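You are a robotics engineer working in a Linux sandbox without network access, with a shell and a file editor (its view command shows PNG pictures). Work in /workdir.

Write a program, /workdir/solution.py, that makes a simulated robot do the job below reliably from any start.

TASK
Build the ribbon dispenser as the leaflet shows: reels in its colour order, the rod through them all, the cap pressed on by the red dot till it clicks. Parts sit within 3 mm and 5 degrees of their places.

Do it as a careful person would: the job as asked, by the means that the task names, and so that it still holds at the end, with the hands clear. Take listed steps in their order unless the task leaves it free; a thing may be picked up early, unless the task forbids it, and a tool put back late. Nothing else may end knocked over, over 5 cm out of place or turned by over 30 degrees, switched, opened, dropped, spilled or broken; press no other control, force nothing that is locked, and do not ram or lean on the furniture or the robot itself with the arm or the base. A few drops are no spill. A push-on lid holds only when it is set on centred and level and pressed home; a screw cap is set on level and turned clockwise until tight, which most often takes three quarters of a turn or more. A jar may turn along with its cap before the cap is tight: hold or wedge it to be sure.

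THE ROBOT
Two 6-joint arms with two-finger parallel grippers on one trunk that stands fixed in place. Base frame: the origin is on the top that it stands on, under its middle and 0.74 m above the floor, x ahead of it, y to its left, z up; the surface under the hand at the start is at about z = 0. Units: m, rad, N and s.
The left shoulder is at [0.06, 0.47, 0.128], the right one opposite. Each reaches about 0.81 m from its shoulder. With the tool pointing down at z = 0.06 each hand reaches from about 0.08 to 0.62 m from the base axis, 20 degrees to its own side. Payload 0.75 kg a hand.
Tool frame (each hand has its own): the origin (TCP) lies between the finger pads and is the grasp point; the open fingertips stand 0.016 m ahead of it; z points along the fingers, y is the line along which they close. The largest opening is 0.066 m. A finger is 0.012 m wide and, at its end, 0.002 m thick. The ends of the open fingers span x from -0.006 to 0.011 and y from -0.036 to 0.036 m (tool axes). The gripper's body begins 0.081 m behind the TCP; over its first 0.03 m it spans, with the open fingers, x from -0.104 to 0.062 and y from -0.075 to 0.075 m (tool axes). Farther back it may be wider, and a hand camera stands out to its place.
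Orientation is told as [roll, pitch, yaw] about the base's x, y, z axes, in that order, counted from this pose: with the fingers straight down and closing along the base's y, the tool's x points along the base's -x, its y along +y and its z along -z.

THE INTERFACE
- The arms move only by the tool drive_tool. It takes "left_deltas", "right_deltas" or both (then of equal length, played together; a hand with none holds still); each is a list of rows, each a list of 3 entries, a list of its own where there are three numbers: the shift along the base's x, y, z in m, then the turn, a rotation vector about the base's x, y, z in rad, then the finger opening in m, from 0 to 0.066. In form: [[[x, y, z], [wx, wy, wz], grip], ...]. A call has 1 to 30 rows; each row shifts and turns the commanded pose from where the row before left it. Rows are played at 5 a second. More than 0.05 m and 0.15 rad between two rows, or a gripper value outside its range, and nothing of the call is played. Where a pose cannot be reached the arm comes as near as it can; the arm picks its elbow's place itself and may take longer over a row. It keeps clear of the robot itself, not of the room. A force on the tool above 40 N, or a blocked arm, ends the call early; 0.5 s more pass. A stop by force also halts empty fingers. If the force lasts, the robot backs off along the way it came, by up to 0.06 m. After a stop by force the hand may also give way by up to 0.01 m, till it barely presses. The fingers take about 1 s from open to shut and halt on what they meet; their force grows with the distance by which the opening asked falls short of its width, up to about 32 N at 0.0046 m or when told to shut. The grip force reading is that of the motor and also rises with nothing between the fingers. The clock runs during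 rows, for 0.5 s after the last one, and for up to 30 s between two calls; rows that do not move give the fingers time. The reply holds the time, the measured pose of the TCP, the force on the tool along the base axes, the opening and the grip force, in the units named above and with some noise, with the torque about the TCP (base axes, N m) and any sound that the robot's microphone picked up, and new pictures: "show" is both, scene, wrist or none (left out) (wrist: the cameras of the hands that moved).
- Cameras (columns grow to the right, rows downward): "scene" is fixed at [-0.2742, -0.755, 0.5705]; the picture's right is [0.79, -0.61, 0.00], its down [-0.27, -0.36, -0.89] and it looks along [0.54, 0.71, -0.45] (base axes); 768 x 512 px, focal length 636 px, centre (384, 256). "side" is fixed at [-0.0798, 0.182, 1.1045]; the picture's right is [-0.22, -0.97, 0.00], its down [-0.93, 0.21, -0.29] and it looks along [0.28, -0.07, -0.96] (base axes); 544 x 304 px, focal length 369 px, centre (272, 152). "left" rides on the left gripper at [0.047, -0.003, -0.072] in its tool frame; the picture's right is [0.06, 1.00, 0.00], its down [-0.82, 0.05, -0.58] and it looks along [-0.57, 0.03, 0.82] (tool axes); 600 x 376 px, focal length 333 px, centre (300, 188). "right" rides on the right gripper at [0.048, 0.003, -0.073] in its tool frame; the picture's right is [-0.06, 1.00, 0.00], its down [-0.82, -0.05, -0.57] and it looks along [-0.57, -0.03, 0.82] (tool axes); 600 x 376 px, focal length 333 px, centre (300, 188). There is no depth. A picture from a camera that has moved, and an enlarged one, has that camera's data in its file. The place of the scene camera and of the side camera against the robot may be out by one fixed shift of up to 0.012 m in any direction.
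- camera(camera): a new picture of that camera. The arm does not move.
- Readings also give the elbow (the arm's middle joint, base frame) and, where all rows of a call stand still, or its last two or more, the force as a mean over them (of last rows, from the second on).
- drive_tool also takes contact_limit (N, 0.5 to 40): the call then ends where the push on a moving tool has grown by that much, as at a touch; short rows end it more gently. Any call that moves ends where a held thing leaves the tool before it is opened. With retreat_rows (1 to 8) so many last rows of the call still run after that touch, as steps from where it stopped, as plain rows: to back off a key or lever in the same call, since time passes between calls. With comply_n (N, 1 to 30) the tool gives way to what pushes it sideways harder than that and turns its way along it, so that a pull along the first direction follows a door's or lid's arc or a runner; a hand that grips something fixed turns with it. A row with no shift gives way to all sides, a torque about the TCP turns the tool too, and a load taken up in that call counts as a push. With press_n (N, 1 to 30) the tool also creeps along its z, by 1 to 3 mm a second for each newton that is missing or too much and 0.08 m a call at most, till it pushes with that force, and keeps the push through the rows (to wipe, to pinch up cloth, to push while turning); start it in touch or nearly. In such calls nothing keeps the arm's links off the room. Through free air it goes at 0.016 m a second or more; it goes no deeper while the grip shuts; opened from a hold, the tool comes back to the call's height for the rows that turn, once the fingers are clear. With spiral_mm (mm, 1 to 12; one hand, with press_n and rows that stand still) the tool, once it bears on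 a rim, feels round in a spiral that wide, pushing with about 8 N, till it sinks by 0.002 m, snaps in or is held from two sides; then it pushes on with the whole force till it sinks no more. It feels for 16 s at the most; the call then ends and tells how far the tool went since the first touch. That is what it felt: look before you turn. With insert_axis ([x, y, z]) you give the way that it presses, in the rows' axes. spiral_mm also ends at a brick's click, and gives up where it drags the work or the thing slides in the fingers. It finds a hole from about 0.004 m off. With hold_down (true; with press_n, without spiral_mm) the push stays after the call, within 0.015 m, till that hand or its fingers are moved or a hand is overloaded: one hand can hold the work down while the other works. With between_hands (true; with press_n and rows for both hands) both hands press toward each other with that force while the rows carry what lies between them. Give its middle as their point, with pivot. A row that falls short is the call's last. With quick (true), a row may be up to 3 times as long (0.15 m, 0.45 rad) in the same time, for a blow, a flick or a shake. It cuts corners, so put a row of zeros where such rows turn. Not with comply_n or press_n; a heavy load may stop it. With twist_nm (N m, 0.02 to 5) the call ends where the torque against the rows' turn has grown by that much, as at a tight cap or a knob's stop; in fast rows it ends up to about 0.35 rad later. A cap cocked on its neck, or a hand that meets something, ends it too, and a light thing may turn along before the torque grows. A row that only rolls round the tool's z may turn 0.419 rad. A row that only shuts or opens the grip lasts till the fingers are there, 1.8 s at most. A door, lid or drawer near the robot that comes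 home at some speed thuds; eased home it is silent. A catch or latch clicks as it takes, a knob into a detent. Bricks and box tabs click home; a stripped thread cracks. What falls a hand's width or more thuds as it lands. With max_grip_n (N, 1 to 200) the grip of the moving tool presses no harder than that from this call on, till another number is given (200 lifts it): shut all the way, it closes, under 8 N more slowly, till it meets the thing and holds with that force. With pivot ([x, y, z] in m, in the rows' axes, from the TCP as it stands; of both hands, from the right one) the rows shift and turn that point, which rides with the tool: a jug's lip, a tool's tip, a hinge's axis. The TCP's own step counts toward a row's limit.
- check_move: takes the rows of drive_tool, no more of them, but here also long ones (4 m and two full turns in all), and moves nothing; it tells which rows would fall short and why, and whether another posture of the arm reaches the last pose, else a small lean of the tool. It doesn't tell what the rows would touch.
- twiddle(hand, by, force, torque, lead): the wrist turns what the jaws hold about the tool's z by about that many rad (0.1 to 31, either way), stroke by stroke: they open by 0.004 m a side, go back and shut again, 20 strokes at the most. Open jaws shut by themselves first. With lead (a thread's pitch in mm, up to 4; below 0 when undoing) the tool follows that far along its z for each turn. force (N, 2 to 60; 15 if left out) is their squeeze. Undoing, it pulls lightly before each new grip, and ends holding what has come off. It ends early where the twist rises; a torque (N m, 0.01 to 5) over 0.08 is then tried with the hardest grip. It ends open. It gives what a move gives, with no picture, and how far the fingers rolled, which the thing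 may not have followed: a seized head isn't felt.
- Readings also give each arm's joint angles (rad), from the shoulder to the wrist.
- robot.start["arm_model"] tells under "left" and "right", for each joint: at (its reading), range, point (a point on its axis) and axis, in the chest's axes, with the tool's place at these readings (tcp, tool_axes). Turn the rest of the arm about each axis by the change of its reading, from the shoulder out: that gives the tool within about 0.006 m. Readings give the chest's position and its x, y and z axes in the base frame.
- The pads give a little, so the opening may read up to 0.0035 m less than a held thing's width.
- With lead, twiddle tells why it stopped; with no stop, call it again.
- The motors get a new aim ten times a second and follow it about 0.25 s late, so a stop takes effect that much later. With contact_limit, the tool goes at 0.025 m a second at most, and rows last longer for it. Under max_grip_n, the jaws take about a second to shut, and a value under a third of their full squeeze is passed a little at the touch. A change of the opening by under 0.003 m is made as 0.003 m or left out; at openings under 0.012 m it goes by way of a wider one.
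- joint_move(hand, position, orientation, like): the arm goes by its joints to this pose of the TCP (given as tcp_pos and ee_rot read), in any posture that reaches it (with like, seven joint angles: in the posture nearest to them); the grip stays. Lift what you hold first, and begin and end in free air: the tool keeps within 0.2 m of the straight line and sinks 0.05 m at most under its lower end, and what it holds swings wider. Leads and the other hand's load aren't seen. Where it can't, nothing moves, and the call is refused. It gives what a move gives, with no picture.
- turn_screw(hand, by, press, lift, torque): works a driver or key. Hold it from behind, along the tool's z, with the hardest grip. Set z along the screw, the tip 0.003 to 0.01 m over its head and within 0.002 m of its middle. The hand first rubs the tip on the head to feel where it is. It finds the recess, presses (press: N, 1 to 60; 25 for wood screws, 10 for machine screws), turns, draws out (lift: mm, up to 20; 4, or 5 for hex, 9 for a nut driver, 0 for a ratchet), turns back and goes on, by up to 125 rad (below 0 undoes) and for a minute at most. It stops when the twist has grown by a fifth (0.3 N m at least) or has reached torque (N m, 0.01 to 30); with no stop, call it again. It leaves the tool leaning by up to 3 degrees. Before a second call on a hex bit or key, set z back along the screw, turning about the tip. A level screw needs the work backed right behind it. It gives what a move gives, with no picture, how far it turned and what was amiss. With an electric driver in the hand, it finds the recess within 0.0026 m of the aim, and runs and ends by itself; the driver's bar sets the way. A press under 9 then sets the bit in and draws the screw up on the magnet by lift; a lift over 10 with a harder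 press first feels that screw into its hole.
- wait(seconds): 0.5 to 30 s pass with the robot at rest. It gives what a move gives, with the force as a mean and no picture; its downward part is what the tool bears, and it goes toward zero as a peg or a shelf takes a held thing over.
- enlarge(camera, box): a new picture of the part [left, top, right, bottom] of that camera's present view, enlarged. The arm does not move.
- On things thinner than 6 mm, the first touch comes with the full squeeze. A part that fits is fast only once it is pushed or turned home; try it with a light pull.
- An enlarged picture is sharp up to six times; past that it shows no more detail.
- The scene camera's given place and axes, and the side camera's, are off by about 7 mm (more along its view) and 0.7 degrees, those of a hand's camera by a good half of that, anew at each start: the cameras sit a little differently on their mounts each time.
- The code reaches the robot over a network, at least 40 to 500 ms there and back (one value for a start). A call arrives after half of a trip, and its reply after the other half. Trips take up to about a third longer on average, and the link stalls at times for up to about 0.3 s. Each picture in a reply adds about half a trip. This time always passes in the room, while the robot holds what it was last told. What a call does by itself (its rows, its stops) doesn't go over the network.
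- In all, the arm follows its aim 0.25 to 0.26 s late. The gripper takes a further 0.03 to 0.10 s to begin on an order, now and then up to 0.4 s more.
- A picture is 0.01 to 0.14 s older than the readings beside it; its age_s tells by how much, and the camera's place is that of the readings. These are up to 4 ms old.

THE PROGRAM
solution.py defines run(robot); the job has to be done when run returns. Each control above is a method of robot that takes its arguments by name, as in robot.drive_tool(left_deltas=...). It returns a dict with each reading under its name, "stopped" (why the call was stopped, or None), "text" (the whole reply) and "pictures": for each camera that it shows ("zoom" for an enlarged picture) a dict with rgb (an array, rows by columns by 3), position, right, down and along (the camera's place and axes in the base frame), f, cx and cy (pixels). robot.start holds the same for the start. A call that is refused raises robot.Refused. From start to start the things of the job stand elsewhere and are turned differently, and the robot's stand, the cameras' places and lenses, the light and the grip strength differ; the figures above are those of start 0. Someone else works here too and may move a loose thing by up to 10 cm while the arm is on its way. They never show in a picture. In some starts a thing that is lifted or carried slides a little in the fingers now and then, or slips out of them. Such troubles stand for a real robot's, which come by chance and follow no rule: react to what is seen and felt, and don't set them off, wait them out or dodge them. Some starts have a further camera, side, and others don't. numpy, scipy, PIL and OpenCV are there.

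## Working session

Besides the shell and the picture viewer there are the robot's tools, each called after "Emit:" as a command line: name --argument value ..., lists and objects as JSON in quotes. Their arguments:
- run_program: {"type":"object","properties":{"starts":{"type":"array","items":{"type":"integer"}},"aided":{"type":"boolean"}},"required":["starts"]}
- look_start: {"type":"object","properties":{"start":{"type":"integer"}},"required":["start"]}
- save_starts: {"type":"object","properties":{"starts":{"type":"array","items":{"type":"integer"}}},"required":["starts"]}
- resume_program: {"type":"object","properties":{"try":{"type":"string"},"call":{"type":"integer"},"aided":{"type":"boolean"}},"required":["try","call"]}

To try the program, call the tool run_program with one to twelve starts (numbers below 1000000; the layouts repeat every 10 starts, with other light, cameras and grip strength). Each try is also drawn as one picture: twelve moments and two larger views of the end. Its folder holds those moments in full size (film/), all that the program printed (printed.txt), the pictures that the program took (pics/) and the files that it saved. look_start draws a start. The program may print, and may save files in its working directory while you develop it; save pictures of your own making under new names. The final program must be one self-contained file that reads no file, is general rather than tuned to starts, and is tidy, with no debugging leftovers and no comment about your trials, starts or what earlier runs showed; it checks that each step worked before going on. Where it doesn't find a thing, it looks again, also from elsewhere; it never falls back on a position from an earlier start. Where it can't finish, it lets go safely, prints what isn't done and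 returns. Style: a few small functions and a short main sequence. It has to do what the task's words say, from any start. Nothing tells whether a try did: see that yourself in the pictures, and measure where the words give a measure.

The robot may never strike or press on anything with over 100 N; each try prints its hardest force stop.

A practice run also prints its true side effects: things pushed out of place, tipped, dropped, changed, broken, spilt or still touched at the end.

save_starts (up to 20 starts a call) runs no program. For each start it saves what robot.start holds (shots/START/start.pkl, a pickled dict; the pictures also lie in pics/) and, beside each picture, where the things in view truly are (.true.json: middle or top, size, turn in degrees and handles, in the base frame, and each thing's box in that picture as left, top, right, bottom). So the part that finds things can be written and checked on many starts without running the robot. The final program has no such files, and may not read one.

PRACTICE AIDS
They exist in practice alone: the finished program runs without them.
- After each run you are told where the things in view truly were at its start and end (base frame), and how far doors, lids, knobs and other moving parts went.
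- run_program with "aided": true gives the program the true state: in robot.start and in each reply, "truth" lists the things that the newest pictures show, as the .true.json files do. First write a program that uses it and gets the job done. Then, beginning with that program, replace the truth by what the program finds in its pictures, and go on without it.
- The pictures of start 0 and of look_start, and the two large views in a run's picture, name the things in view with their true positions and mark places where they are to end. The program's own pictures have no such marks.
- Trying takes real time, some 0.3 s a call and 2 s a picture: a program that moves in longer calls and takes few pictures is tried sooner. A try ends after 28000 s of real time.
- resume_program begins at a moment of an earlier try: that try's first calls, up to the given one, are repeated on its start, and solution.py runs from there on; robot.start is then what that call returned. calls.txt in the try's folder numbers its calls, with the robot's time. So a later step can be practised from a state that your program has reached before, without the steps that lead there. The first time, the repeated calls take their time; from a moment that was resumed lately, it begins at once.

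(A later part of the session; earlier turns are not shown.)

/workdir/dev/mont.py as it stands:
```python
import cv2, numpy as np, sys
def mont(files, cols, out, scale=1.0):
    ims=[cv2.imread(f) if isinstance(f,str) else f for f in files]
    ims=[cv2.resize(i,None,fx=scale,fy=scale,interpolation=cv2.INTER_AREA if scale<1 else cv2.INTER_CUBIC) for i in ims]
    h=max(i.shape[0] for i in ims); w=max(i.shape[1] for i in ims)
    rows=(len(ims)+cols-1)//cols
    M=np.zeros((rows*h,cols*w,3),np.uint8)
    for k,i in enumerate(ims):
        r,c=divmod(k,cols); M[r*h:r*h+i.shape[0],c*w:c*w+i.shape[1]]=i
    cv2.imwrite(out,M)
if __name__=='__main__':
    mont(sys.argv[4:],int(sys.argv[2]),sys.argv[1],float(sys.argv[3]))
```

```bash
cd /workdir && ls -la . src dev runs && cat src/a_geom.py src/b_shapes.py
```

```text
.:
total 36
drwxr-xr-x  8 agent agent 4096 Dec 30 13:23 .
drwxr-xr-x 22 root  root  4096 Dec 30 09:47 ..
drwxr-xr-x  2 agent agent 4096 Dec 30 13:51 dev
drwxr-xr-x  2 agent agent 4096 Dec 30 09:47 pics
drwxr-xr-x  8 agent agent 4096 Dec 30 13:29 runs
drwxr-xr-x 22 agent agent 4096 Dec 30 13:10 shots
-rw-r--r--  1 agent agent 4025 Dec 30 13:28 solution.py
drwxr-xr-x  2 agent agent 4096 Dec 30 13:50 src
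drwxr-xr-x  3 agent agent 4096 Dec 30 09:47 start0

dev:
total 4732
drwxr-xr-x 2 agent agent    4096 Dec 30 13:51 .
drwxr-xr-x 8 agent agent    4096 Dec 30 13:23 ..
-rw-r--r-- 1 agent agent    1949 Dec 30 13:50 an_arm.py
-rw-r--r-- 1 agent agent    2181 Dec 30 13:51 an_arm2.py
-rw-r--r-- 1 agent agent     746 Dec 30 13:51 an_arm3.py
-rw-r--r-- 1 agent agent  116898 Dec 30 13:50 arm.pkl
-rw-r--r-- 1 agent agent    3342 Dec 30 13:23 cal_base.py
-rw-r--r-- 1 agent agent    3328 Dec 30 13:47 cal_fing.py
-rw-r--r-- 1 agent agent    3512 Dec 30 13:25 cal_parts.py
-rw-r--r-- 1 agent agent    1032 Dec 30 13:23 common.py
-rw-r--r-- 1 agent agent    2334 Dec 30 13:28 exlib.py
-rw-r--r-- 1 agent agent 2875695 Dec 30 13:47 m1.png
-rw-r--r-- 1 agent agent 1796610 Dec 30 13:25 m2.png
-rw-r--r-- 1 agent agent     620 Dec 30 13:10 mont.py
-rw-r--r-- 1 agent agent     400 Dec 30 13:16 pk.py

runs:
total 32
drwxr-xr-x 8 agent agent 4096 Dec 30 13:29 .
drwxr-xr-x 8 agent agent 4096 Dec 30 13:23 ..
drwxr-xr-x 4 agent agent 4096 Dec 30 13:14 002_start4
drwxr-xr-x 4 agent agent 4096 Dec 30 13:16 003_start4
drwxr-xr-x 4 agent agent 4096 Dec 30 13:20 004_start4
drwxr-xr-x 4 agent agent 4096 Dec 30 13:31 005_start2
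drwxr-xr-x 4 agent agent 4096 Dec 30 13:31 005_start5
drwxr-xr-x 4 agent agent 4096 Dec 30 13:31 005_start8

src:
total 32
drwxr-xr-x 2 agent agent 4096 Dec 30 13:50 .
drwxr-xr-x 8 agent agent 4096 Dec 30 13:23 ..
-rw-r--r-- 1 agent agent 4120 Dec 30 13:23 a_geom.py
-rw-r--r-- 1 agent agent 4305 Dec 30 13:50 b_shapes.py
-rw-r--r-- 1 agent agent 6887 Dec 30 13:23 c_fit.py
import itertools

import cv2
import numpy as np
from scipy.spatial import ConvexHull, cKDTree
from scipy.spatial.transform import Rotation

X, Y, Z = np.eye(3)


# ---------------------------------------------------------------- poses (4 x 4, millimetres)

def pose(place=(0, 0, 0), axes=np.eye(3)):
    matrix = np.eye(4)
    matrix[:3, :3], matrix[:3, 3] = axes, place
    return matrix


def shift(x=0.0, y=0.0, z=0.0):
    return pose((x, y, z))


def turn(axis, degrees):
    return pose(axes=Rotation.from_rotvec(np.radians(degrees) * np.asarray(axis, float)).as_matrix())


def inv(matrix):
    return np.linalg.inv(matrix)


def carry(matrix, points):
    return np.asarray(points, float) @ matrix[:3, :3].T + matrix[:3, 3]


def unit(vector):
    return vector / np.maximum(np.linalg.norm(vector, axis=-1, keepdims=True), 1e-12)


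def twist(matrix):
    """A pose as a shift and a rotation vector."""
    return np.r_[matrix[:3, 3], Rotation.from_matrix(matrix[:3, :3]).as_rotvec()]


def untwist(step):
    return pose(step[:3], Rotation.from_rotvec(step[3:]).as_matrix())


def gap(a, b):
    """The distance and the angle in degrees between two poses."""
    step = twist(inv(a) @ b)
    return np.linalg.norm(step[:3]), np.degrees(np.linalg.norm(step[3:]))


def heading(matrix):
    return np.degrees(np.arctan2(matrix[1, 0], matrix[0, 0]))


# ---------------------------------------------------------------- shapes

class Shape:
    """Convex solids, which hide what is behind them, and points along the edges that pictures show."""

    def __init__(self):
        self.solids, self.corners, self.dots = [], [], np.zeros((0, 14))

    def edge(self, a, b, face, other, smooth=False):
        count = max(1, round(np.linalg.norm(b - a) / 1.5))
        along = a + np.outer((np.arange(count) + 0.5) / count, b - a)
        rest = np.tile(np.r_[unit(b - a), face, other, smooth, np.linalg.norm(b - a) / count], (count, 1))
        self.dots = np.vstack([self.dots, np.hstack([along, rest])])

    def solid(self, points, edges=True, standing=False):
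        hull = ConvexHull(points)
        self.solids.append(np.unique(hull.equations.round(6), axis=0))
        self.corners.append(hull.points[hull.vertices])
        for i, j in itertools.product(range(len(hull.simplices)), range(3)):
            face, other = hull.equations[[i, hull.neighbors[i, j]], :3]
            on_ground = standing and min(face[2], other[2]) < -0.99
            if edges and i < hull.neighbors[i, j] and face @ other < 0.9999 and not on_ground:
                self.edge(*hull.points[np.delete(hull.simplices[i], j)], face, other, face @ other > 0.85)
        return self

    def box(self, xs, ys, zs, standing=True, edges=True):
        return self.solid(np.array(list(itertools.product(xs, ys, zs)), float), edges, standing)

    def lathe(self, centre, axis, profile, standing=False):
        return self.solid(np.vstack([ring(np.add(centre, at * axis), axis, r) for at, r in profile]), True, standing)

    def outline(self, points, face):
        points = np.asarray(points, float)
        for a, b in zip(points, np.roll(points, 1, axis=0)):
            self.edge(a, b, face, face)
        return self


def ring(centre, axis, radius, count=40):
    angles = np.arange(count) * 2 * np.pi / count
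    return centre + radius * (np.outer(np.cos(angles), np.roll(axis, 1)) + np.outer(np.sin(angles), np.roll(axis, 2)))


def hidden(eye, points, bodies):
    """Which of the points lie in or behind one of the bodies, seen from the eye."""
    result = np.zeros(len(points), bool)
    for body in bodies:
        back = inv(body.pose)
        start, ends = carry(back, eye), carry(back, points)
        for planes in body.shape.solids:
            a = planes[:, :3] @ start + planes[:, 3] + 0.05
            b = ends @ planes[:, :3].T + planes[:, 3] + 0.05
            cross = a / np.where(np.abs(a - b) < 1e-9, 1e-9, a - b)
            enter = np.where(a > b, cross, 0).max(axis=1)
            leave = np.where(a <= b, cross, 1).min(axis=1)
            result |= np.maximum(enter, 0) < np.minimum(leave, 1)
    return result


# ---------------------------------------------------------------- the kit (x runs along the rod, toward the red dot)

def base_shape():
    shape = Shape().box((-100, 100), (-50, 50), (0, 18)).outline(ring(np.array([89, -35, 18]), Z, 6.35), Z)
    for k in (-1, 1):
        shape.box((-73.35, 73.35), (10 + k * 17.1, 10 + k * 23.9), (18, 25.7))
        shape.outline([(k * x, 10 + y, 18) for x, y in [(73.7, -20.3), (86.3, -20.3), (86.3, 20.3), (73.7, 20.3)]], Z)
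        shape.lathe((k * 65, -39, 18), Z, [(0, 7), (3, 7)], standing=True)
        shape.lathe((k * 65, -39, 18), Z, [(3, 2.95), (14.7, 2.95), (17, 1.85)], standing=True)
    for x in (-39.85, 0, 39.85):
        shape.box((x - 5.55, x + 5.55), (-6.8, 26.8), (18, 28.5))
    return shape


def cheek_shape():
    """The origin is the middle of the hole."""
    arch = [(27.9 * np.cos(a), 27.9 * np.sin(a)) for a in np.linspace(0, np.pi, 13)] + [(-27.9, -31), (27.9, -31)]
    shape = Shape().solid(np.array([(x, y, z) for y, z in arch for x in (-5.95, 5.95)]), standing=True)
    for k in (-1, 1):
        shape.outline(ring(k * 5.95 * X, X, 5), k * X)
        for j in (-1, 1):
            shape.edge(np.array([k * 5.95, j * 20, -31]), np.array([k * 5.95, j * 27.9, -31]), k * X, k * X)
    return shape.box((-5.95, 5.95), (-20, 20), (-41, -31), standing=False)


def reel_shape():
    shape = Shape().lathe((0, 0, 0), X, [(-10.5, 26.2), (10.5, 26.2)])
    for k in (-1, 1):
        shape.lathe((0, 0, 0), X, [(k * 12, 28), (k * 10.5, 28)])
        shape.outline(ring(k * 12 * X, X, 7.55), k * X).outline(ring(k * 12 * X, X, 15), k * X)
    return shape


def rod_shape():
    """The origin is where the shaft leaves the knob."""
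    shape = Shape().lathe((0, 0, 0), X, [(0, 3.95), (185, 3.95), (187, 2.2)])
    return shape.lathe((0, 0, 0), X, [(-26, 7), (-22, 11), (-3, 11), (0, 9)])


def cap_shape():
    """The origin is the mouth of the hole."""
    shape = Shape().lathe((0, 0, 0), X, [(0, 11), (22, 11), (25, 8)])
    return shape.outline(ring(0 * X, X, 4.5), -X)


def bar_shape():
    shape = Shape().box((-78, 78), (-9, 9), (-6, 6), standing=False)
    for x, k in itertools.product((-65, 65), (-1, 1)):
        shape.outline(ring(np.array([x, 0, 6 * k]), Z, 3.5), k * Z)
    return shape


def board_shape():
    shape = Shape().box((-125, -5), (-40, 40), (0, 18)).box((-5, 125), (-40, 40), (0, 7.8))
    return shape.box((15, 24.5), (-40, 40), (7.8, 18)).box((105.5, 115), (-40, 40), (7.8, 18))


def cradle_shape():
    shape = Shape().box((-125, 125), (-32, 32), (0, 6.5))
    return shape.box((-125, 125), (-23.9, -17.3), (6.5, 15.7)).box((-125, 125), (17.3, 23.9), (6.5, 15.7))


def rod_rest_shape():
    shape = Shape().box((-80, 80), (-20, 20), (0, 6.5))
    for x, k in itertools.product((-55, 55), (-1, 1)):
        shape.box((x - 5, x + 5), (k * 4.8, k * 20), (6.5, 24))
    return shape.box((-60, -50), (-5, 5), (6, 20), edges=False).box((50, 60), (-5, 5), (6, 20), edges=False)


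def cap_rest_shape():
    shape = Shape().box((-20, 20), (-20, 20), (0, 8))
    return shape.box((-20, 20), (-14, -8), (8, 12.5)).box((-20, 20), (8, 14), (8, 12.5))


def finger_shape(opening):
    """Both fingers in the tool's frame, as the hand's own camera sees them."""
    shape = Shape()
    for k in (-1, 1):
        def at(x, y, z):
            return np.array([x, k * (opening / 2 + y), z])
        for a, b in [(at(7.4, 0, 16), at(-2.4, 0, 16)), (at(-2.4, 0, 16), at(-20.7, 5.1, -34.2)),
                     (at(7.4, 1.85, 16), at(13.5, 15.2, -14.1))]:
            shape.edge(a, b, -Z, -Z)
    return shape


def finger_cover(opening):
    """The fingers with a margin round them: no edge is looked for behind this."""
    shape = Shape()
    for k in (-1, 1):
        wedge = [(x, y, 17) for x in (-3.5, 8.5) for y in (-1, 3)] + [(x, y, -35) for x in (-22, 19) for y in (4, 26)]
        knuckle = list(itertools.product((-30, 30), (4.5, 70), (-38, -60)))
        for points in (wedge, knuckle):
            shape.solid(np.array(points) * [1, k, 1] + k * opening / 2 * Y, edges=False)
    return shape


BASE, CHEEK, REEL, ROD, CAP, BAR = base_shape(), cheek_shape(), reel_shape(), rod_shape(), cap_shape(), bar_shape()
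BOARD, CRADLE, ROD_REST, CAP_REST = board_shape(), cradle_shape(), rod_rest_shape(), cap_rest_shape()
```

```bash
cd /workdir && cat src/c_fit.py dev/common.py dev/exlib.py
```

```text
# ---------------------------------------------------------------- fitting shapes to pictures

class Body:
    """A shape at a pose. With slack (mm and degrees along its own axes) a fit may move it by about that much."""

    def __init__(self, shape, at, slack=None):
        self.shape, self.pose, self.guess = shape, at.copy(), at.copy()
        self.slack = None if slack is None else np.r_[slack[:3], np.radians(slack[3:])]
        self.match, self.seen = 0.0, 0


class View(Body):
    """A picture and the pose of its camera (x to the right, y down, z ahead)."""

    def __init__(self, picture, at, slack=None):
        super().__init__(None, at, slack)
        self.rgb = picture["rgb"]
        self.image = cv2.GaussianBlur(np.sqrt(self.rgb.astype(np.float32) + 4) * 16, (0, 0), 0.8)
        self.f, self.centre = picture["f"], np.array([picture["cx"], picture["cy"]]) - 0.5
        self.size = np.array(self.rgb.shape[1::-1])

    def project(self, points):
        local = carry(inv(self.pose), points)
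        return self.f * local[..., :2] / np.maximum(local[..., 2:], 1e-3) + self.centre

    def rays(self, pixels):
        flat = (np.asarray(pixels, float) - self.centre) / self.f
        return np.concatenate([flat, np.ones_like(flat[..., :1])], axis=-1) @ self.pose[:3, :3].T

    def on_level(self, pixels, height):
        rays = self.rays(pixels)
        return self.pose[:3, 3] + rays * (height - self.pose[2, 3]) / np.minimum(rays[..., 2:], -1e-3)

    def inside(self, pixels, margin=0):
        return np.all((pixels >= margin) & (pixels <= self.size - 1 - margin), axis=-1)

    def sample(self, pixels, image=None):
        pixels = pixels.astype(np.float32)
        image = self.image if image is None else image
        return cv2.remap(image, pixels[..., 0], pixels[..., 1], cv2.INTER_LINEAR, borderMode=cv2.BORDER_REPLICATE)


def visible_edges(view, body, bodies):
    """The body's edge points that the view shows: their own coordinates, pixel normals and pixel lengths."""
    dots = body.shape.dots
    to_eye = unit(carry(inv(body.pose), view.pose[:3, 3]) - dots[:, :3])
    front, other = (dots[:, 6:9] * to_eye).sum(1), (dots[:, 9:12] * to_eye).sum(1)
    dots = dots[np.where(dots[:, 12] > 0, front * other < 0, np.maximum(front, other) > 0.03)]
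    dots = dots[view.inside(view.project(carry(body.pose, dots[:, :3])), 3)]
    dots = dots[~hidden(view.pose[:3, 3], carry(body.pose, dots[:, :3]), bodies)]
    pixels = view.project(carry(body.pose, dots[:, :3]))
    along = view.project(carry(body.pose, dots[:, :3] + dots[:, 3:6] * dots[:, 13:])) - pixels
    return dots[:, :3], unit(along[:, ::-1] * [1, -1]), np.linalg.norm(along, axis=1)


def edge_candidates(view, pixels, normals, reach):
    """The four strongest colour steps along each normal, as offsets in pixels and strengths."""
    steps = np.arange(-reach - 1, reach + 1.01, 0.5)
    line = pixels[:, None] + steps[None, :, None] * normals[:, None]
    side = normals[:, None, ::-1] * [1, -1]
    colours = sum(view.sample(line + k * side) for k in (-1.5, 0, 1.5)) / 3
    slope = np.linalg.norm(colours[:, 2:] - colours[:, :-2], axis=2)
    before, here, after = slope[:, :-2], slope[:, 1:-1], slope[:, 2:]
    strength = np.where((here >= before) & (here > after), here, 0)
    offset = steps[2:-2] + 0.25 * (before - after) / np.minimum(before - 2 * here + after, -1e-6)
    best = np.argsort(-strength, axis=1)[:, :4]
    return np.take_along_axis(offset, best, 1), np.take_along_axis(strength, best, 1)


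class Trace:
    """The edge points of one body in one view, with the places where the picture may show them."""

    def __init__(self, view, body, bodies, reach):
        self.view, self.body = view, body
        self.points, self.normals, length = visible_edges(view, body, bodies)
        self.share = np.minimum(length / 4, 1)
        if len(self.points):
            self.pixels = view.project(carry(body.pose, self.points))
            self.offsets, strength = edge_candidates(view, self.pixels, self.normals, reach)
            self.trust = np.clip(strength - 1.5, 0, None) ** 2 / (strength ** 2 + 25)

    def misses(self, spread):
        """How far the likeliest colour step lies from each edge point, and how much it counts."""
        moved = ((self.view.project(carry(self.body.pose, self.points)) - self.pixels) * self.normals).sum(1)
        misses = self.offsets - moved[:, None]
        weights = self.trust * np.exp(-0.5 * (misses / spread) ** 2)
        rows, best = np.arange(len(misses)), weights.argmax(1)
        return misses[rows, best], weights[rows, best]

    def slopes(self, thing):
        """The pixels by which the edge points move along their normals as the body or the view moves."""
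        world = carry(self.body.pose, self.points)
        local = carry(inv(self.view.pose), world)
        pull = np.c_[self.normals, -(self.normals * local[:, :2]).sum(1) / local[:, 2]] * self.view.f / local[:, 2:]
        pull = pull @ self.view.pose[:3, :3].T @ thing.pose[:3, :3]
        return np.c_[pull, np.cross(carry(inv(thing.pose), world), pull)] * (1 if thing is self.body else -1)


def fit(views, bodies, covers=(), reaches=(12, 6, 3)):
    """Move the bodies and views that have slack until the bodies' edges lie on those in the pictures."""
    free = [thing for thing in (*bodies, *views) if thing.slack is not None]
    stiffness = np.concatenate([thing.slack for thing in free]) ** -2.0
    for reach in reaches:
        traces = [Trace(view, body, [*bodies, *covers], reach) for view in views for body in bodies]
        traces = [trace for trace in traces if len(trace.points)]
        for spread in reach * np.array([0.6, 0.5, 0.4, 0.3, 0.25, 0.25]):
            normal = np.diag(stiffness)
            right = -stiffness * np.concatenate([twist(inv(thing.guess) @ thing.pose) for thing in free])
            for trace in traces:
                misses, weights = trace.misses(spread)
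                slopes = np.hstack([trace.slopes(thing) if thing in (trace.body, trace.view)
                                    else np.zeros((len(misses), 6)) for thing in free])
                weighted = slopes.T * weights * trace.share / spread ** 2
                normal, right = normal + weighted @ slopes, right + weighted @ misses
            for thing, step in zip(free, np.linalg.solve(normal, right).reshape(-1, 6)):
                thing.pose = thing.pose @ untwist(step)
    for body in bodies:
        own = [(trace.share, trace.misses(1.0)[1]) for trace in traces if trace.body is body]
        body.seen = sum(share.sum() for share, _ in own)
        body.match = sum(share @ np.minimum(3 * weights, 1) for share, weights in own) / max(body.seen, 1)
    for thing, doubt in zip(free, np.sqrt(np.diag(np.linalg.inv(normal))).reshape(-1, 6)):
        thing.doubt = np.r_[doubt[:3], np.degrees(doubt[3:])]
    return traces
import sys,pickle,glob,os
sys.path.insert(0,'/workdir/dev')
from mont import mont
for _f in sorted(glob.glob('/workdir/src/[a-y]_*.py')): exec(compile(open(_f).read(),_f,'exec'),globals())
np.set_printoptions(precision=2,suppress=True,linewidth=170)
def load(f): return pickle.load(open(f,'rb'))
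def campose(p):
    R=np.c_[p['right'],p['down'],p['along']]; u,_,v=np.linalg.svd(R); return pose(np.array(p['position'])*1e3,u@v)
def tw(T): t=twist(T); return np.r_[t[:3],np.degrees(t[3:])]
def overlay(view,bodies,covers=(),scale=1,label=''):
    im=cv2.resize(np.ascontiguousarray(view.rgb[...,::-1]),None,fx=scale,fy=scale,interpolation=cv2.INTER_CUBIC)
    for b in bodies:
        t=Trace(view,b,[*bodies,*covers],3)
        if not len(t.points): continue
        m,w=t.misses(1.0)
        for p,ww in zip(t.pixels,w):
            q=((p+0.5)*scale-0.5)*16
            cv2.circle(im,(int(q[0]),int(q[1])),12,(0,255,0) if ww>0.15 else (255,0,255),-1,cv2.LINE_AA,4)
    cv2.putText(im,label,(3,14),0,0.5,(0,255,255),1)
    return im
import numpy as np, pickle, time
from scipy.spatial.transform import Rotation as Rot
R0=np.diag([-1.,1,-1])
def rpy(r,p,y): return Rot.from_euler('xyz',[r,p,y]).as_matrix()@R0
def deg(r,p,y): return rpy(*np.radians([r,p,y]))
class Ex:
    def __init__(s,robot):
        s.r=robot; s.last=robot.start; s.log=[]
        s.cmd={h:[np.array(robot.start[h+'_tcp_pos']),rpy(*robot.start[h+'_ee_rot'])] for h in('left','right')}
        s.grip={h:0.066 for h in('left','right')}
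    def meas(s,h): return np.array(s.last[h+'_tcp_pos']),rpy(*s.last[h+'_ee_rot'])
    def go(s,h,p=None,R=None,g=None,step=0.03,hold=2,quiet=False,**kw):
        p0,Ra=s.cmd[h]; p=p0 if p is None else np.array(p,float); R=Ra if R is None else R
        if g is not None: s.grip[h]=g
        w=Rot.from_matrix(R@Ra.T).as_rotvec(); d=p-p0
        n=max(1,int(np.ceil(max(np.linalg.norm(d)/step,np.linalg.norm(w)/0.12))))
        rows=[[(d/n).tolist(),(w/n).tolist(),s.grip[h]]]*n+[[[0,0,0],[0,0,0],s.grip[h]]]*hold
        for i in range(0,len(rows),30):
            s.last=s.r.drive_tool(**{h+'_deltas':rows[i:i+30]},**kw)
        s.cmd[h]=[p,R]
        if 'out of reach' in s.last['text'] or s.last['stopped']:
            print('SHORT',[l for l in s.last['text'].split('\n') if 'reach' in l],s.last['stopped']); s.cmd[h]=list(s.meas(h))
        pm,Rm=s.meas(h)
        s.log.append(dict(h=h,p=p.copy(),R=R.copy(),read={k:v for k,v in s.last.items() if k not in('pictures','truth','text')}))
        if not quiet: print(h,'t',s.last['time_s'],'cmd',p.round(4),'err',((pm-p)*1e3).round(1),'rot',np.degrees(Rot.from_matrix(Rm@R.T).as_rotvec()).round(2),'F',s.last[h+'_force'],'op',s.last[h+'_opening'],s.last['stopped'])
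    def shot(s,cam,name,box=None):
        r=s.r.camera(camera=cam) if box is None else s.r.enlarge(camera=cam,box=box)
        p=r['pictures'][cam if box is None else 'zoom']
        pickle.dump(dict(pic=p,read={k:v for k,v in s.last.items() if k!='pictures'},truth=r.get('truth'),cam=cam,box=box,text=r['text']),open(name+'.pkl','wb'))
        return p
    def look(s,h,target,dist,pitch,yaw,name,zoom=True,roll=0):
        R=deg(roll,pitch,yaw); a=R@np.array([-0.57,0,0.82]); c=np.array(target)-dist*a
        s.go(h,c-R@np.array([0.047,0,-0.072]),R,quiet=True)
        s.shot(h,name)
        if zoom: s.shot(h,name+'z',[200,119,420,257])
```

```bash
cd /workdir && cat dev/an_arm.py dev/an_arm2.py dev/an_arm3.py dev/cal_fing.py dev/mont.py dev/pk.py; tail -40 solution.py
```

```text
from cal_fing import *
import time
def handeye(views,h):
    # views: list of (View,op)
    v,op=views[0]; F=finger_shape(op); best=(-1,)
    for t in itertools.product((-6,-2,2,6),(-6,-2,2,6),(-5,5)):
        v.pose=nom[h]@shift(*t); v.guess=nom[h].copy(); v.slack=np.r_[4,4,5,np.radians([.4]*3)]; b=Body(F,pose()); fit([v],[b],reaches=(10,5,3))
        if b.match>best[0]: best=(b.match,v.pose.copy())
    out=[]
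    for v,op in views:
        v.pose=best[1].copy(); v.guess=nom[h].copy(); v.slack=np.r_[4,4,5,np.radians([.4]*3)]; b=Body(finger_shape(op),pose()); fit([v],[b],reaches=(3,)); out.append(v.pose)
        print('  handeye',h,round(op),round(b.match,2),tw(inv(nom[h])@v.pose),v.doubt)
    return out[0]
res={}
for s in(2,5,8):
    D=f'/workdir/runs/005_start{s}/'; T,am=load(D+'truth.pkl'); t=T['dispenser base']; B=shift(t['centre'][0]*1e3,t['centre'][1]*1e3)@turn(Z,t['yaw'])
    for h in('right','left'):
        vs=[]
        for o in(66,40,16):
            d=load(D+f'{h}_f{o}.pkl'); vs.append((View(d['pic'],nom[h]),d['read'][h+'_opening']*1e3))
        E=handeye(vs,h); C=pose(); rows=[]
        for i in range(37):
            d=load(D+f'{h}_v{i:02d}.pkl'); R=toolpose(d['read'],h); v=View(d['pic'],R@E); cov=[Body(finger_cover(66),R)]
            best=None; t0=time.time()
            for a in ([(0,0)] if i>12 else itertools.product((-12,0,12),repeat=2)):
                b=Body(BASE,shift(a[0],a[1])@C@B,[15,15,15,4,4,4]); fit([v],[b],cov,reaches=(20,10,5,3))
                if best is None or b.match>best.match: best=b
            C=best.pose@inv(B); true=inv(C)@R
            rows.append(dict(R=R,true=true,q=d['read'][h+'_joint angles'],match=best.match,doubt=best.doubt))
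            if s==2 and h=='right' or best.match<0.75: print(s,h,i,round(best.match,2),int(best.seen),'dp',true[:3,3]-R[:3,3],'dr',tw(true@inv(R))[3:],round(time.time()-t0,2))
        res[s,h]=(rows,am[h],E)
pickle.dump(res,open('arm.pkl','wb'))
from cal_fing import *
res=load('arm.pkl')
def chain(am,q):
    T=pose(); pts=[];ax=[]
    for j in(0,1,3,4,5,6):
        p=np.array(am['point'][j])*1e3+[0,0,128]; a=unit(np.array(am['axis'][j]))
        pts.append(carry(T,p)); ax.append(T[:3,:3]@a)
        T=T@pose(p)@turn(a,np.degrees(q[j]-am['at'][j]))@pose(-p)
    return np.array(pts),np.array(ax),T@pose(np.array(am['tcp'])*1e3+[0,0,128],np.array(am['tool_axes']).T)
def jac(am,q,tcp):
    p,a,T=chain(am,q); return np.vstack([np.cross(a,tcp-p).T,a.T]),p,a,T
W=np.r_[1,1,1,[180/np.pi*2]*3]
if __name__=='__main__':
  for (s,h),(rows,am,E) in res.items():
    rows=rows[:14]; e=np.array([np.r_[r['true'][:3,3]-r['R'][:3,3],twist(r['true']@inv(r['R']))[3:]] for r in rows])
    print(s,h,'mean',e.mean(0)*W/[1,1,1,2,2,2],'sd',e.std(0)*W/[1,1,1,2,2,2],'fk',np.abs([chain(am,r['q'])[2][:3,3]-r['R'][:3,3] for r in rows]).max())
    for mode in('off','off+tool','off+tool+sag'):
        A=[]
        for r in rows:
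            tcp=r['R'][:3,3]; J,p,a,_=jac(am,r['q'],tcp); B=np.zeros((6,3)); B[0,0]=B[1,1]=1; B[:3,2]=np.cross(Z,tcp-[180,0,0]); B[5,2]=1
            cols=[J*0.03,B*[.5,.5,.01]]
            if 'tool' in mode: R=r['R'][:3,:3]; K=np.zeros((6,6)); K[:3,:3]=R*1.0; K[3:,3:]=R*0.01; cols.append(K)
            if 'sag' in mode:
                com=tcp-120*r['R'][:3,2]; tau=(np.cross(com-p,-Z)*a).sum(1)/300; cols.append((J*tau)[:,1:5]*0.03)
            A.append(np.hstack(cols)*W[:,None])
        A=np.vstack(A); y=(e*W).ravel(); x=np.linalg.solve(A.T@A/0.2**2+np.eye(A.shape[1]),A.T@y/0.2**2); rr=(y-A@x).reshape(-1,6)
        print('   ',mode,'res',rr.std(0)/[1,1,1,2,2,2],'off',np.degrees(x[:6]*.03),x[9:] if 'sag' in mode else '')
  for s in(2,8):
    L=load(f'/workdir/runs/005_start{s}/log.pkl'); am=res[s,'right'][1]; prev=None
    for l in [l for l in L if l['h']=='right'][8:34]:
        R=toolpose(l['read'],'right'); q=l['read']['right_joint angles']; J=jac(am,q,R[:3,3])[0]
        e=np.linalg.solve(J,np.r_[l['p']*1e3-R[:3,3],Rotation.from_matrix(l['R']@R[:3,:3].T).as_rotvec()]); q=np.delete(q,2)
        if prev is not None: print(s,'dq',((q-prev)*1e3).round(0),'cmd-q',(e*1e3).round(1))
        prev=q
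from an_arm2 import *
for s,h in[(2,'right'),(5,'right'),(8,'left')]:
    L=[l for l in load(f'/workdir/runs/005_start{s}/log.pkl') if l['h']==h]; rows,am,E=res[s,h]; prev=None
    st=load(f'/workdir/shots/{s}/start.pkl'); print(s,h,st[h+'_tcp_pos'],st[h+'_ee_rot'],st[h+'_joint angles'])
    for i,l in enumerate(L[:20]):
        R=toolpose(l['read'],h); q=l['read'][h+'_joint angles']; J=jac(am,q,R[:3,3])[0]
        d=lambda T:np.r_[l['p']*1e3-T[:3,3],Rotation.from_matrix(l['R']@T[:3,:3].T).as_rotvec()]
        k=[1,1,1,57.3,57.3,57.3]
        if i in(4,5): continue
        print(i,'cmd-read',(d(R)*k).round(1),'q',(np.linalg.solve(J,d(R))*1e3).round(0),'cmd-true',(d(rows[i-7]['true'])*k).round(1) if i>=7 else '',np.delete(q,2).round(1))
from common import *
from scipy.optimize import least_squares
R0=np.diag([-1.,1,-1])
def toolpose(read,h): return pose(np.array(read[h+'_tcp_pos'])*1e3,Rotation.from_euler('xyz',read[h+'_ee_rot']).as_matrix()@R0)
nom={}
for h in('left','right'):
    G=[inv(toolpose(st,h))@campose(st['pictures'][h]) for st in [load(f'/workdir/shots/{s}/start.pkl') for s in range(20)]]
    nom[h]=pose(np.mean([g[:3,3] for g in G],0),Rotation.from_matrix([g[:3,:3] for g in G]).mean().as_matrix())
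def lines(P,op):
    xa,xb,zt,t,yi,xc,yc,xd,yd=P; out=[]
    for k in(-1,1):
        f=lambda x,y,z:np.array([x,k*(op/2+y),z])
        out+=[(f(xa,yi,zt),f(xb,yi,zt),0.15,0.85),(f(xb,yi,zt),f(xc,yc,-35),0.03,0.9),(f(xa,yi+t,zt),f(xd,yd,-35),0.03,0.6)]
    return out
def score(v,L):
    g=v.image.mean(2); s=0
    for i,(a,b,u0,u1) in enumerate(L):
        px=v.project(a+np.outer(np.linspace(u0,u1,12),b-a)); d=unit(px[-1]-px[0]); n=np.array([d[1],-d[0]])
        s+=np.abs((v.sample((px+2*n)[None],g)-v.sample((px-2*n)[None],g)).mean())
    return s
def measure(v,L,reach):
    out=[]
    for i,(a,b,u0,u1) in enumerate(L):
        pts=a+np.outer(np.linspace(u0,u1,30),b-a); px=v.project(pts); d=unit(px[-1]-px[0]); n=np.tile([d[1],-d[0]],(30,1))
        o,s=edge_candidates(v,px,n,reach); ok=v.inside(px,reach+2)&(s[:,0]>20); m=(px+n*o[:,:1])[ok]
        if len(m)<10 or (i%3==0 and v.op<30): out.append(np.zeros((0,2))); continue
        vx,vy,x0,y0=cv2.fitLine(m.astype(np.float32),cv2.DIST_WELSCH,0.5,0.01,0.01).ravel(); dd=np.array([vx,vy]); t=(m-[x0,y0])@dd
        out.append(np.array([x0,y0])+np.outer([t.min(),t.max()],dd))
    return out
def resid(v,L,M):
    r=[]
    for (a,b,_,_),m in zip(L,M):
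        p,q=v.project([a,b]); d=unit(q-p); r.append((m-p)@[d[1],-d[0]])
    return np.concatenate(r)
if __name__=='__main__':
  groups=[]
  def mk(f,h):
    d=load(f); v=View(d['pic'],nom[h]); v.op=d['read'][h+'_opening']*1e3; return v
  for h in('left','right'):
    groups.append((h,[mk(f'/workdir/runs/004_start4/f{h[0]}{o}.pkl',h) for o in(66,56,40,24,12)]))
    for s in(2,5,8): groups.append((h,[mk(f'/workdir/runs/005_start{s}/{h}_f{o}.pkl',h) for o in(66,40,16)]))
  P=np.array([5.7,-5.7,16,1.7,0,-13,1,23,17.]); C=np.zeros((len(groups),6)); sig=np.r_[3,3,3,np.radians([.4]*3)]
  for (h,g),c in zip(groups,C):
    v=g[0]; best=-1
    for t in itertools.product(np.arange(-8,8.1,1),np.arange(-8,8.1,1),np.arange(-9,9.1,3)):
        v.pose=nom[h]@shift(*t); s=score(v,[l for i,l in enumerate(lines(P,v.op))])
        if s>best: best=s; c[:3]=t
  for it,reach in enumerate([14,10,6,3,3]):
    M=[]
    for (h,g),c in zip(groups,C):
        for v in g: v.pose=nom[h]@untwist(c); M.append(measure(v,lines(P,v.op),reach))
    def f(x):
        r=[];i=0
        for (h,g),c in zip(groups,x[9:].reshape(-1,6)):
            T=nom[h]@untwist(c)
            for v in g: v.pose=T; r.append(resid(v,lines(x[:9],v.op),M[i])/0.3); i+=1
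            r.append(c/sig)
        return np.concatenate(r)
    S=least_squares(f,np.r_[P,C.ravel()],loss='soft_l1',x_scale='jac',max_nfev=25); P=S.x[:9]; C=S.x[9:].reshape(-1,6); print(reach,P,np.median(np.abs(S.fun))*0.3,np.percentile(np.abs(S.fun),95)*.3)
  D=np.array([np.r_[(nom[h]@untwist(c))[:3,3]-nom[h][:3,3],np.degrees(c[3:])] for (h,g),c in zip(groups,C)])
  print(D); print(D.mean(0),D.std(0))
import cv2, numpy as np, sys
def mont(files, cols, out, scale=1.0):
    ims=[cv2.imread(f) if isinstance(f,str) else f for f in files]
    ims=[cv2.resize(i,None,fx=scale,fy=scale,interpolation=cv2.INTER_AREA if scale<1 else cv2.INTER_CUBIC) for i in ims]
    h=max(i.shape[0] for i in ims); w=max(i.shape[1] for i in ims)
    rows=(len(ims)+cols-1)//cols
    M=np.zeros((rows*h,cols*w,3),np.uint8)
    for k,i in enumerate(ims):
        r,c=divmod(k,cols); M[r*h:r*h+i.shape[0],c*w:c*w+i.shape[1]]=i
    cv2.imwrite(out,M)
if __name__=='__main__':
    mont(sys.argv[4:],int(sys.argv[2]),sys.argv[1],float(sys.argv[3]))
import pickle,cv2,sys,numpy as np
sys.path.insert(0,'/workdir/dev')
from mont import mont
def load(f): return pickle.load(open(f,'rb'))
def bgr(f):
    im=np.ascontiguousarray(load(f)['pic']['rgb'][...,::-1]); cv2.putText(im,f.split('/')[-1][:-4],(3,14),0,0.5,(0,255,255),1); return im
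if __name__=='__main__':
    mont([bgr(f) for f in sys.argv[4:]],int(sys.argv[2]),sys.argv[1],float(sys.argv[3]))
        s.cmd[h]=[p,R]
        if 'out of reach' in s.last['text'] or s.last['stopped']:
            print('SHORT',[l for l in s.last['text'].split('\n') if 'reach' in l],s.last['stopped']); s.cmd[h]=list(s.meas(h))
        pm,Rm=s.meas(h)
        s.log.append(dict(h=h,p=p.copy(),R=R.copy(),read={k:v for k,v in s.last.items() if k not in('pictures','truth','text')}))
        if not quiet: print(h,'t',s.last['time_s'],'cmd',p.round(4),'err',((pm-p)*1e3).round(1),'rot',np.degrees(Rot.from_matrix(Rm@R.T).as_rotvec()).round(2),'F',s.last[h+'_force'],'op',s.last[h+'_opening'],s.last['stopped'])
    def shot(s,cam,name,box=None):
        r=s.r.camera(camera=cam) if box is None else s.r.enlarge(camera=cam,box=box)
        p=r['pictures'][cam if box is None else 'zoom']
        pickle.dump(dict(pic=p,read={k:v for k,v in s.last.items() if k!='pictures'},truth=r.get('truth'),cam=cam,box=box,text=r['text']),open(name+'.pkl','wb'))
        return p
    def look(s,h,target,dist,pitch,yaw,name,zoom=True,roll=0):
        R=deg(roll,pitch,yaw); a=R@np.array([-0.57,0,0.82]); c=np.array(target)-dist*a
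        s.go(h,c-R@np.array([0.047,0,-0.072]),R,quiet=True)
        s.shot(h,name)
        if zoom: s.shot(h,name+'z',[200,119,420,257])
def run(robot):
    e=Ex(robot); rng=np.random.default_rng(1)
    e.go('right',[0.26,-0.33,0.27],deg(0,0,0),quiet=True); e.go('left',[0.26,0.33,0.27],deg(0,0,0),quiet=True)
    T={t['name']:t for c in ('scene','side') for t in robot.camera(camera=c)['truth']}
    pickle.dump((T,robot.start['arm_model']),open('truth.pkl','wb'))
    b=np.array(T['dispenser base']['centre']); ya=T['dispenser base']['yaw']+90
    ux=np.array([np.sin(np.radians(ya)),-np.cos(np.radians(ya)),0])
    for h,k in(('right',-1),('left',1)):
        e.go(h,[0.26,0.3*k,0.27],deg(0,20,0),quiet=True); e.shot(h,h+'_sv0')
        e.go(h,[0.14,0.22*k,0.27],deg(0,35,0),quiet=True); e.shot(h,h+'_sv1')
        e.go(h,[0.22,0.1*k,0.25],deg(0,20,0),quiet=True); e.shot(h,h+'_sv2')
        for g in [0.04,0.016,0.066]:
            e.go(h,g=g,hold=6,quiet=True); e.shot(h,'%s_f%d'%(h,round(g*1000)))
        i=0
        for off,z,pitch,yaw in [(0,.16,20,0),(0,.11,10,0),(.06,.1,10,0),(-.06,.1,10,0),(-.06,.13,20,-30*k),(-.06*k,.12,0,-90*k),(-.1*k,.12,0,-90*k),(-.14*k,.12,-10,-90*k),(-.18*k,.11,-20,-90*k),(-.14*k,.12,-10,-90*k),(-.1*k,.12,0,-90*k),(0,.14,20,-60*k),(0,.11,10,0)]:
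            e.go(h,b*[1,1,0]+off*ux+[-0.02*(abs(yaw)<45),0,z],deg(0,pitch,ya+yaw),quiet=True); e.shot(h,'%s_v%02d'%(h,i)); i+=1
        p=e.cmd[h][0].copy(); R=e.cmd[h][1].copy()
        for ax in range(6):
            for sg in (1,-1,-1,1):
                if ax<3: p[ax]+=0.008*sg
                else: R=Rot.from_rotvec(np.eye(3)[ax-3]*0.04*sg).as_matrix()@R
                e.go(h,p.copy(),R,quiet=True); e.shot(h,'%s_v%02d'%(h,i)); i+=1
        e.go(h,[0.26,0.33*k,0.27],deg(0,0,0),quiet=True)
    pickle.dump(e.log,open('log.pkl','wb'))
```

View /workdir/start0/pics/000_scene.png

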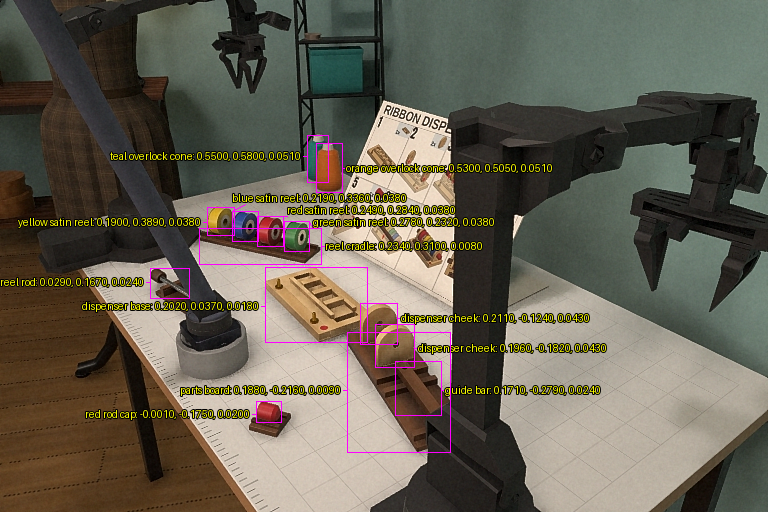

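View /workdir/start0/pics/000_side.png

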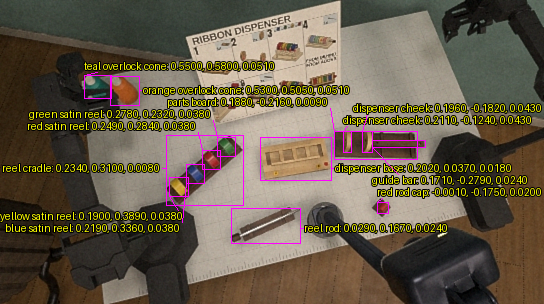

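```bash
cd /workdir && python3 dev/pk.py dev/m1.png 3 1 runs/005_start2/right_sv{0,1,2}.pkl runs/005_start2/left_sv{0,1,2}.pkl runs/005_start5/right_sv{0,1,2}.pkl runs/005_start5/left_sv{0,1,2}.pkl && python3 dev/pk.py dev/m2.png 3 1 runs/005_start8/right_v{00,01,04,05,06,07,08,11}.pkl runs/003_start4/c2.pkl runs/003_start4/c0.pkl runs/003_start4/c1.pkl runs/003_start4/r0.pkl; cat shots/0/pics/000_scene.true.json | head -c 3000
```

```text
{"time_s": 0.0, "things": [{"name": "dispenser base", "centre": [0.202, 0.037, 0.018], "size": [0.2, 0.1, 0.035], "yaw": -94.0, "tilt": 0, "foot_top_z": [0.0, 0.035], "box": [265, 267, 367, 342]}, {"name": "dispenser cheek", "centre": [0.211, -0.124, 0.043], "size": [0.012, 0.056, 0.069], "yaw": -104.0, "tilt": 0, "foot_top_z": [0.008, 0.077], "box": [360, 303, 397, 344]}, {"name": "dispenser cheek", "centre": [0.196, -0.182, 0.043], "size": [0.012, 0.056, 0.069], "yaw": -104.0, "tilt": 0, "foot_top_z": [0.008, 0.077], "box": [375, 324, 414, 367]}, {"name": "red satin reel", "centre": [0.249, 0.284, 0.038], "size": [0.024, 0.056, 0.056], "yaw": -61.0, "tilt": 0, "foot_top_z": [0.01, 0.066], "box": [257, 216, 283, 246]}, {"name": "yellow satin reel", "centre": [0.19, 0.389, 0.038], "size": [0.024, 0.056, 0.056], "yaw": -61.0, "tilt": 0, "foot_top_z": [0.01, 0.066], "box": [207, 207, 234, 235]}, {"name": "green satin reel", "centre": [0.278, 0.232, 0.038], "size": [0.024, 0.056, 0.056], "yaw": -61.0, "tilt": 0, "foot_top_z": [0.01, 0.066], "box": [284, 221, 309, 251]}, {"name": "blue satin reel", "centre": [0.219, 0.336, 0.038], "size": [0.024, 0.056, 0.056], "yaw": -61.0, "tilt": 0, "foot_top_z": [0.01, 0.066], "box": [232, 211, 258, 241]}, {"name": "guide bar", "centre": [0.171, -0.279, 0.024], "size": [0.156, 0.018, 0.012], "yaw": -104.0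, "tilt": 0, "foot_top_z": [0.018, 0.03], "box": [395, 361, 441, 415]}, {"name": "reel rod", "centre": [0.029, 0.167, 0.024], "size": [0.022, 0.022, 0.213], "yaw": 10.0, "tilt": 90, "foot_top_z": [0.011, 0.037], "box": [150, 268, 189, 298]}, {"name": "red rod cap", "centre": [-0.001, -0.175, 0.02], "size": [0.022, 0.022, 0.025], "yaw": 123.0, "tilt": 90, "foot_top_z": [0.009, 0.031], "box": [256, 401, 281, 422]}, {"name": "orange overlock cone", "centre": [0.53, 0.505, 0.051], "size": [0.066, 0.066, 0.101], "yaw": -90.0, "tilt": 0, "foot_top_z": [0.0, 0.101], "box": [316, 143, 342, 192]}, {"name": "teal overlock cone", "centre": [0.55, 0.58, 0.051], "size": [0.066, 0.066, 0.101], "yaw": -90.0, "tilt": 0, "foot_top_z": [0.0, 0.101], "box": [307, 135, 328, 182]}, {"name": "reel cradle", "centre": [0.234, 0.31, 0.008], "size": [0.25, 0.064, 0.016], "yaw": -61.0, "tilt": 0, "foot_top_z": [0.0, 0.016], "box": [199, 228, 321, 264]}, {"name": "parts board", "centre": [0.188, -0.216, 0.009], "size": [0.25, 0.08, 0.018], "yaw": -104.0, "tilt": 0, "foot_top_z": [0.0, 0.018], "box": [347, 332, 450, 452]}]}
```

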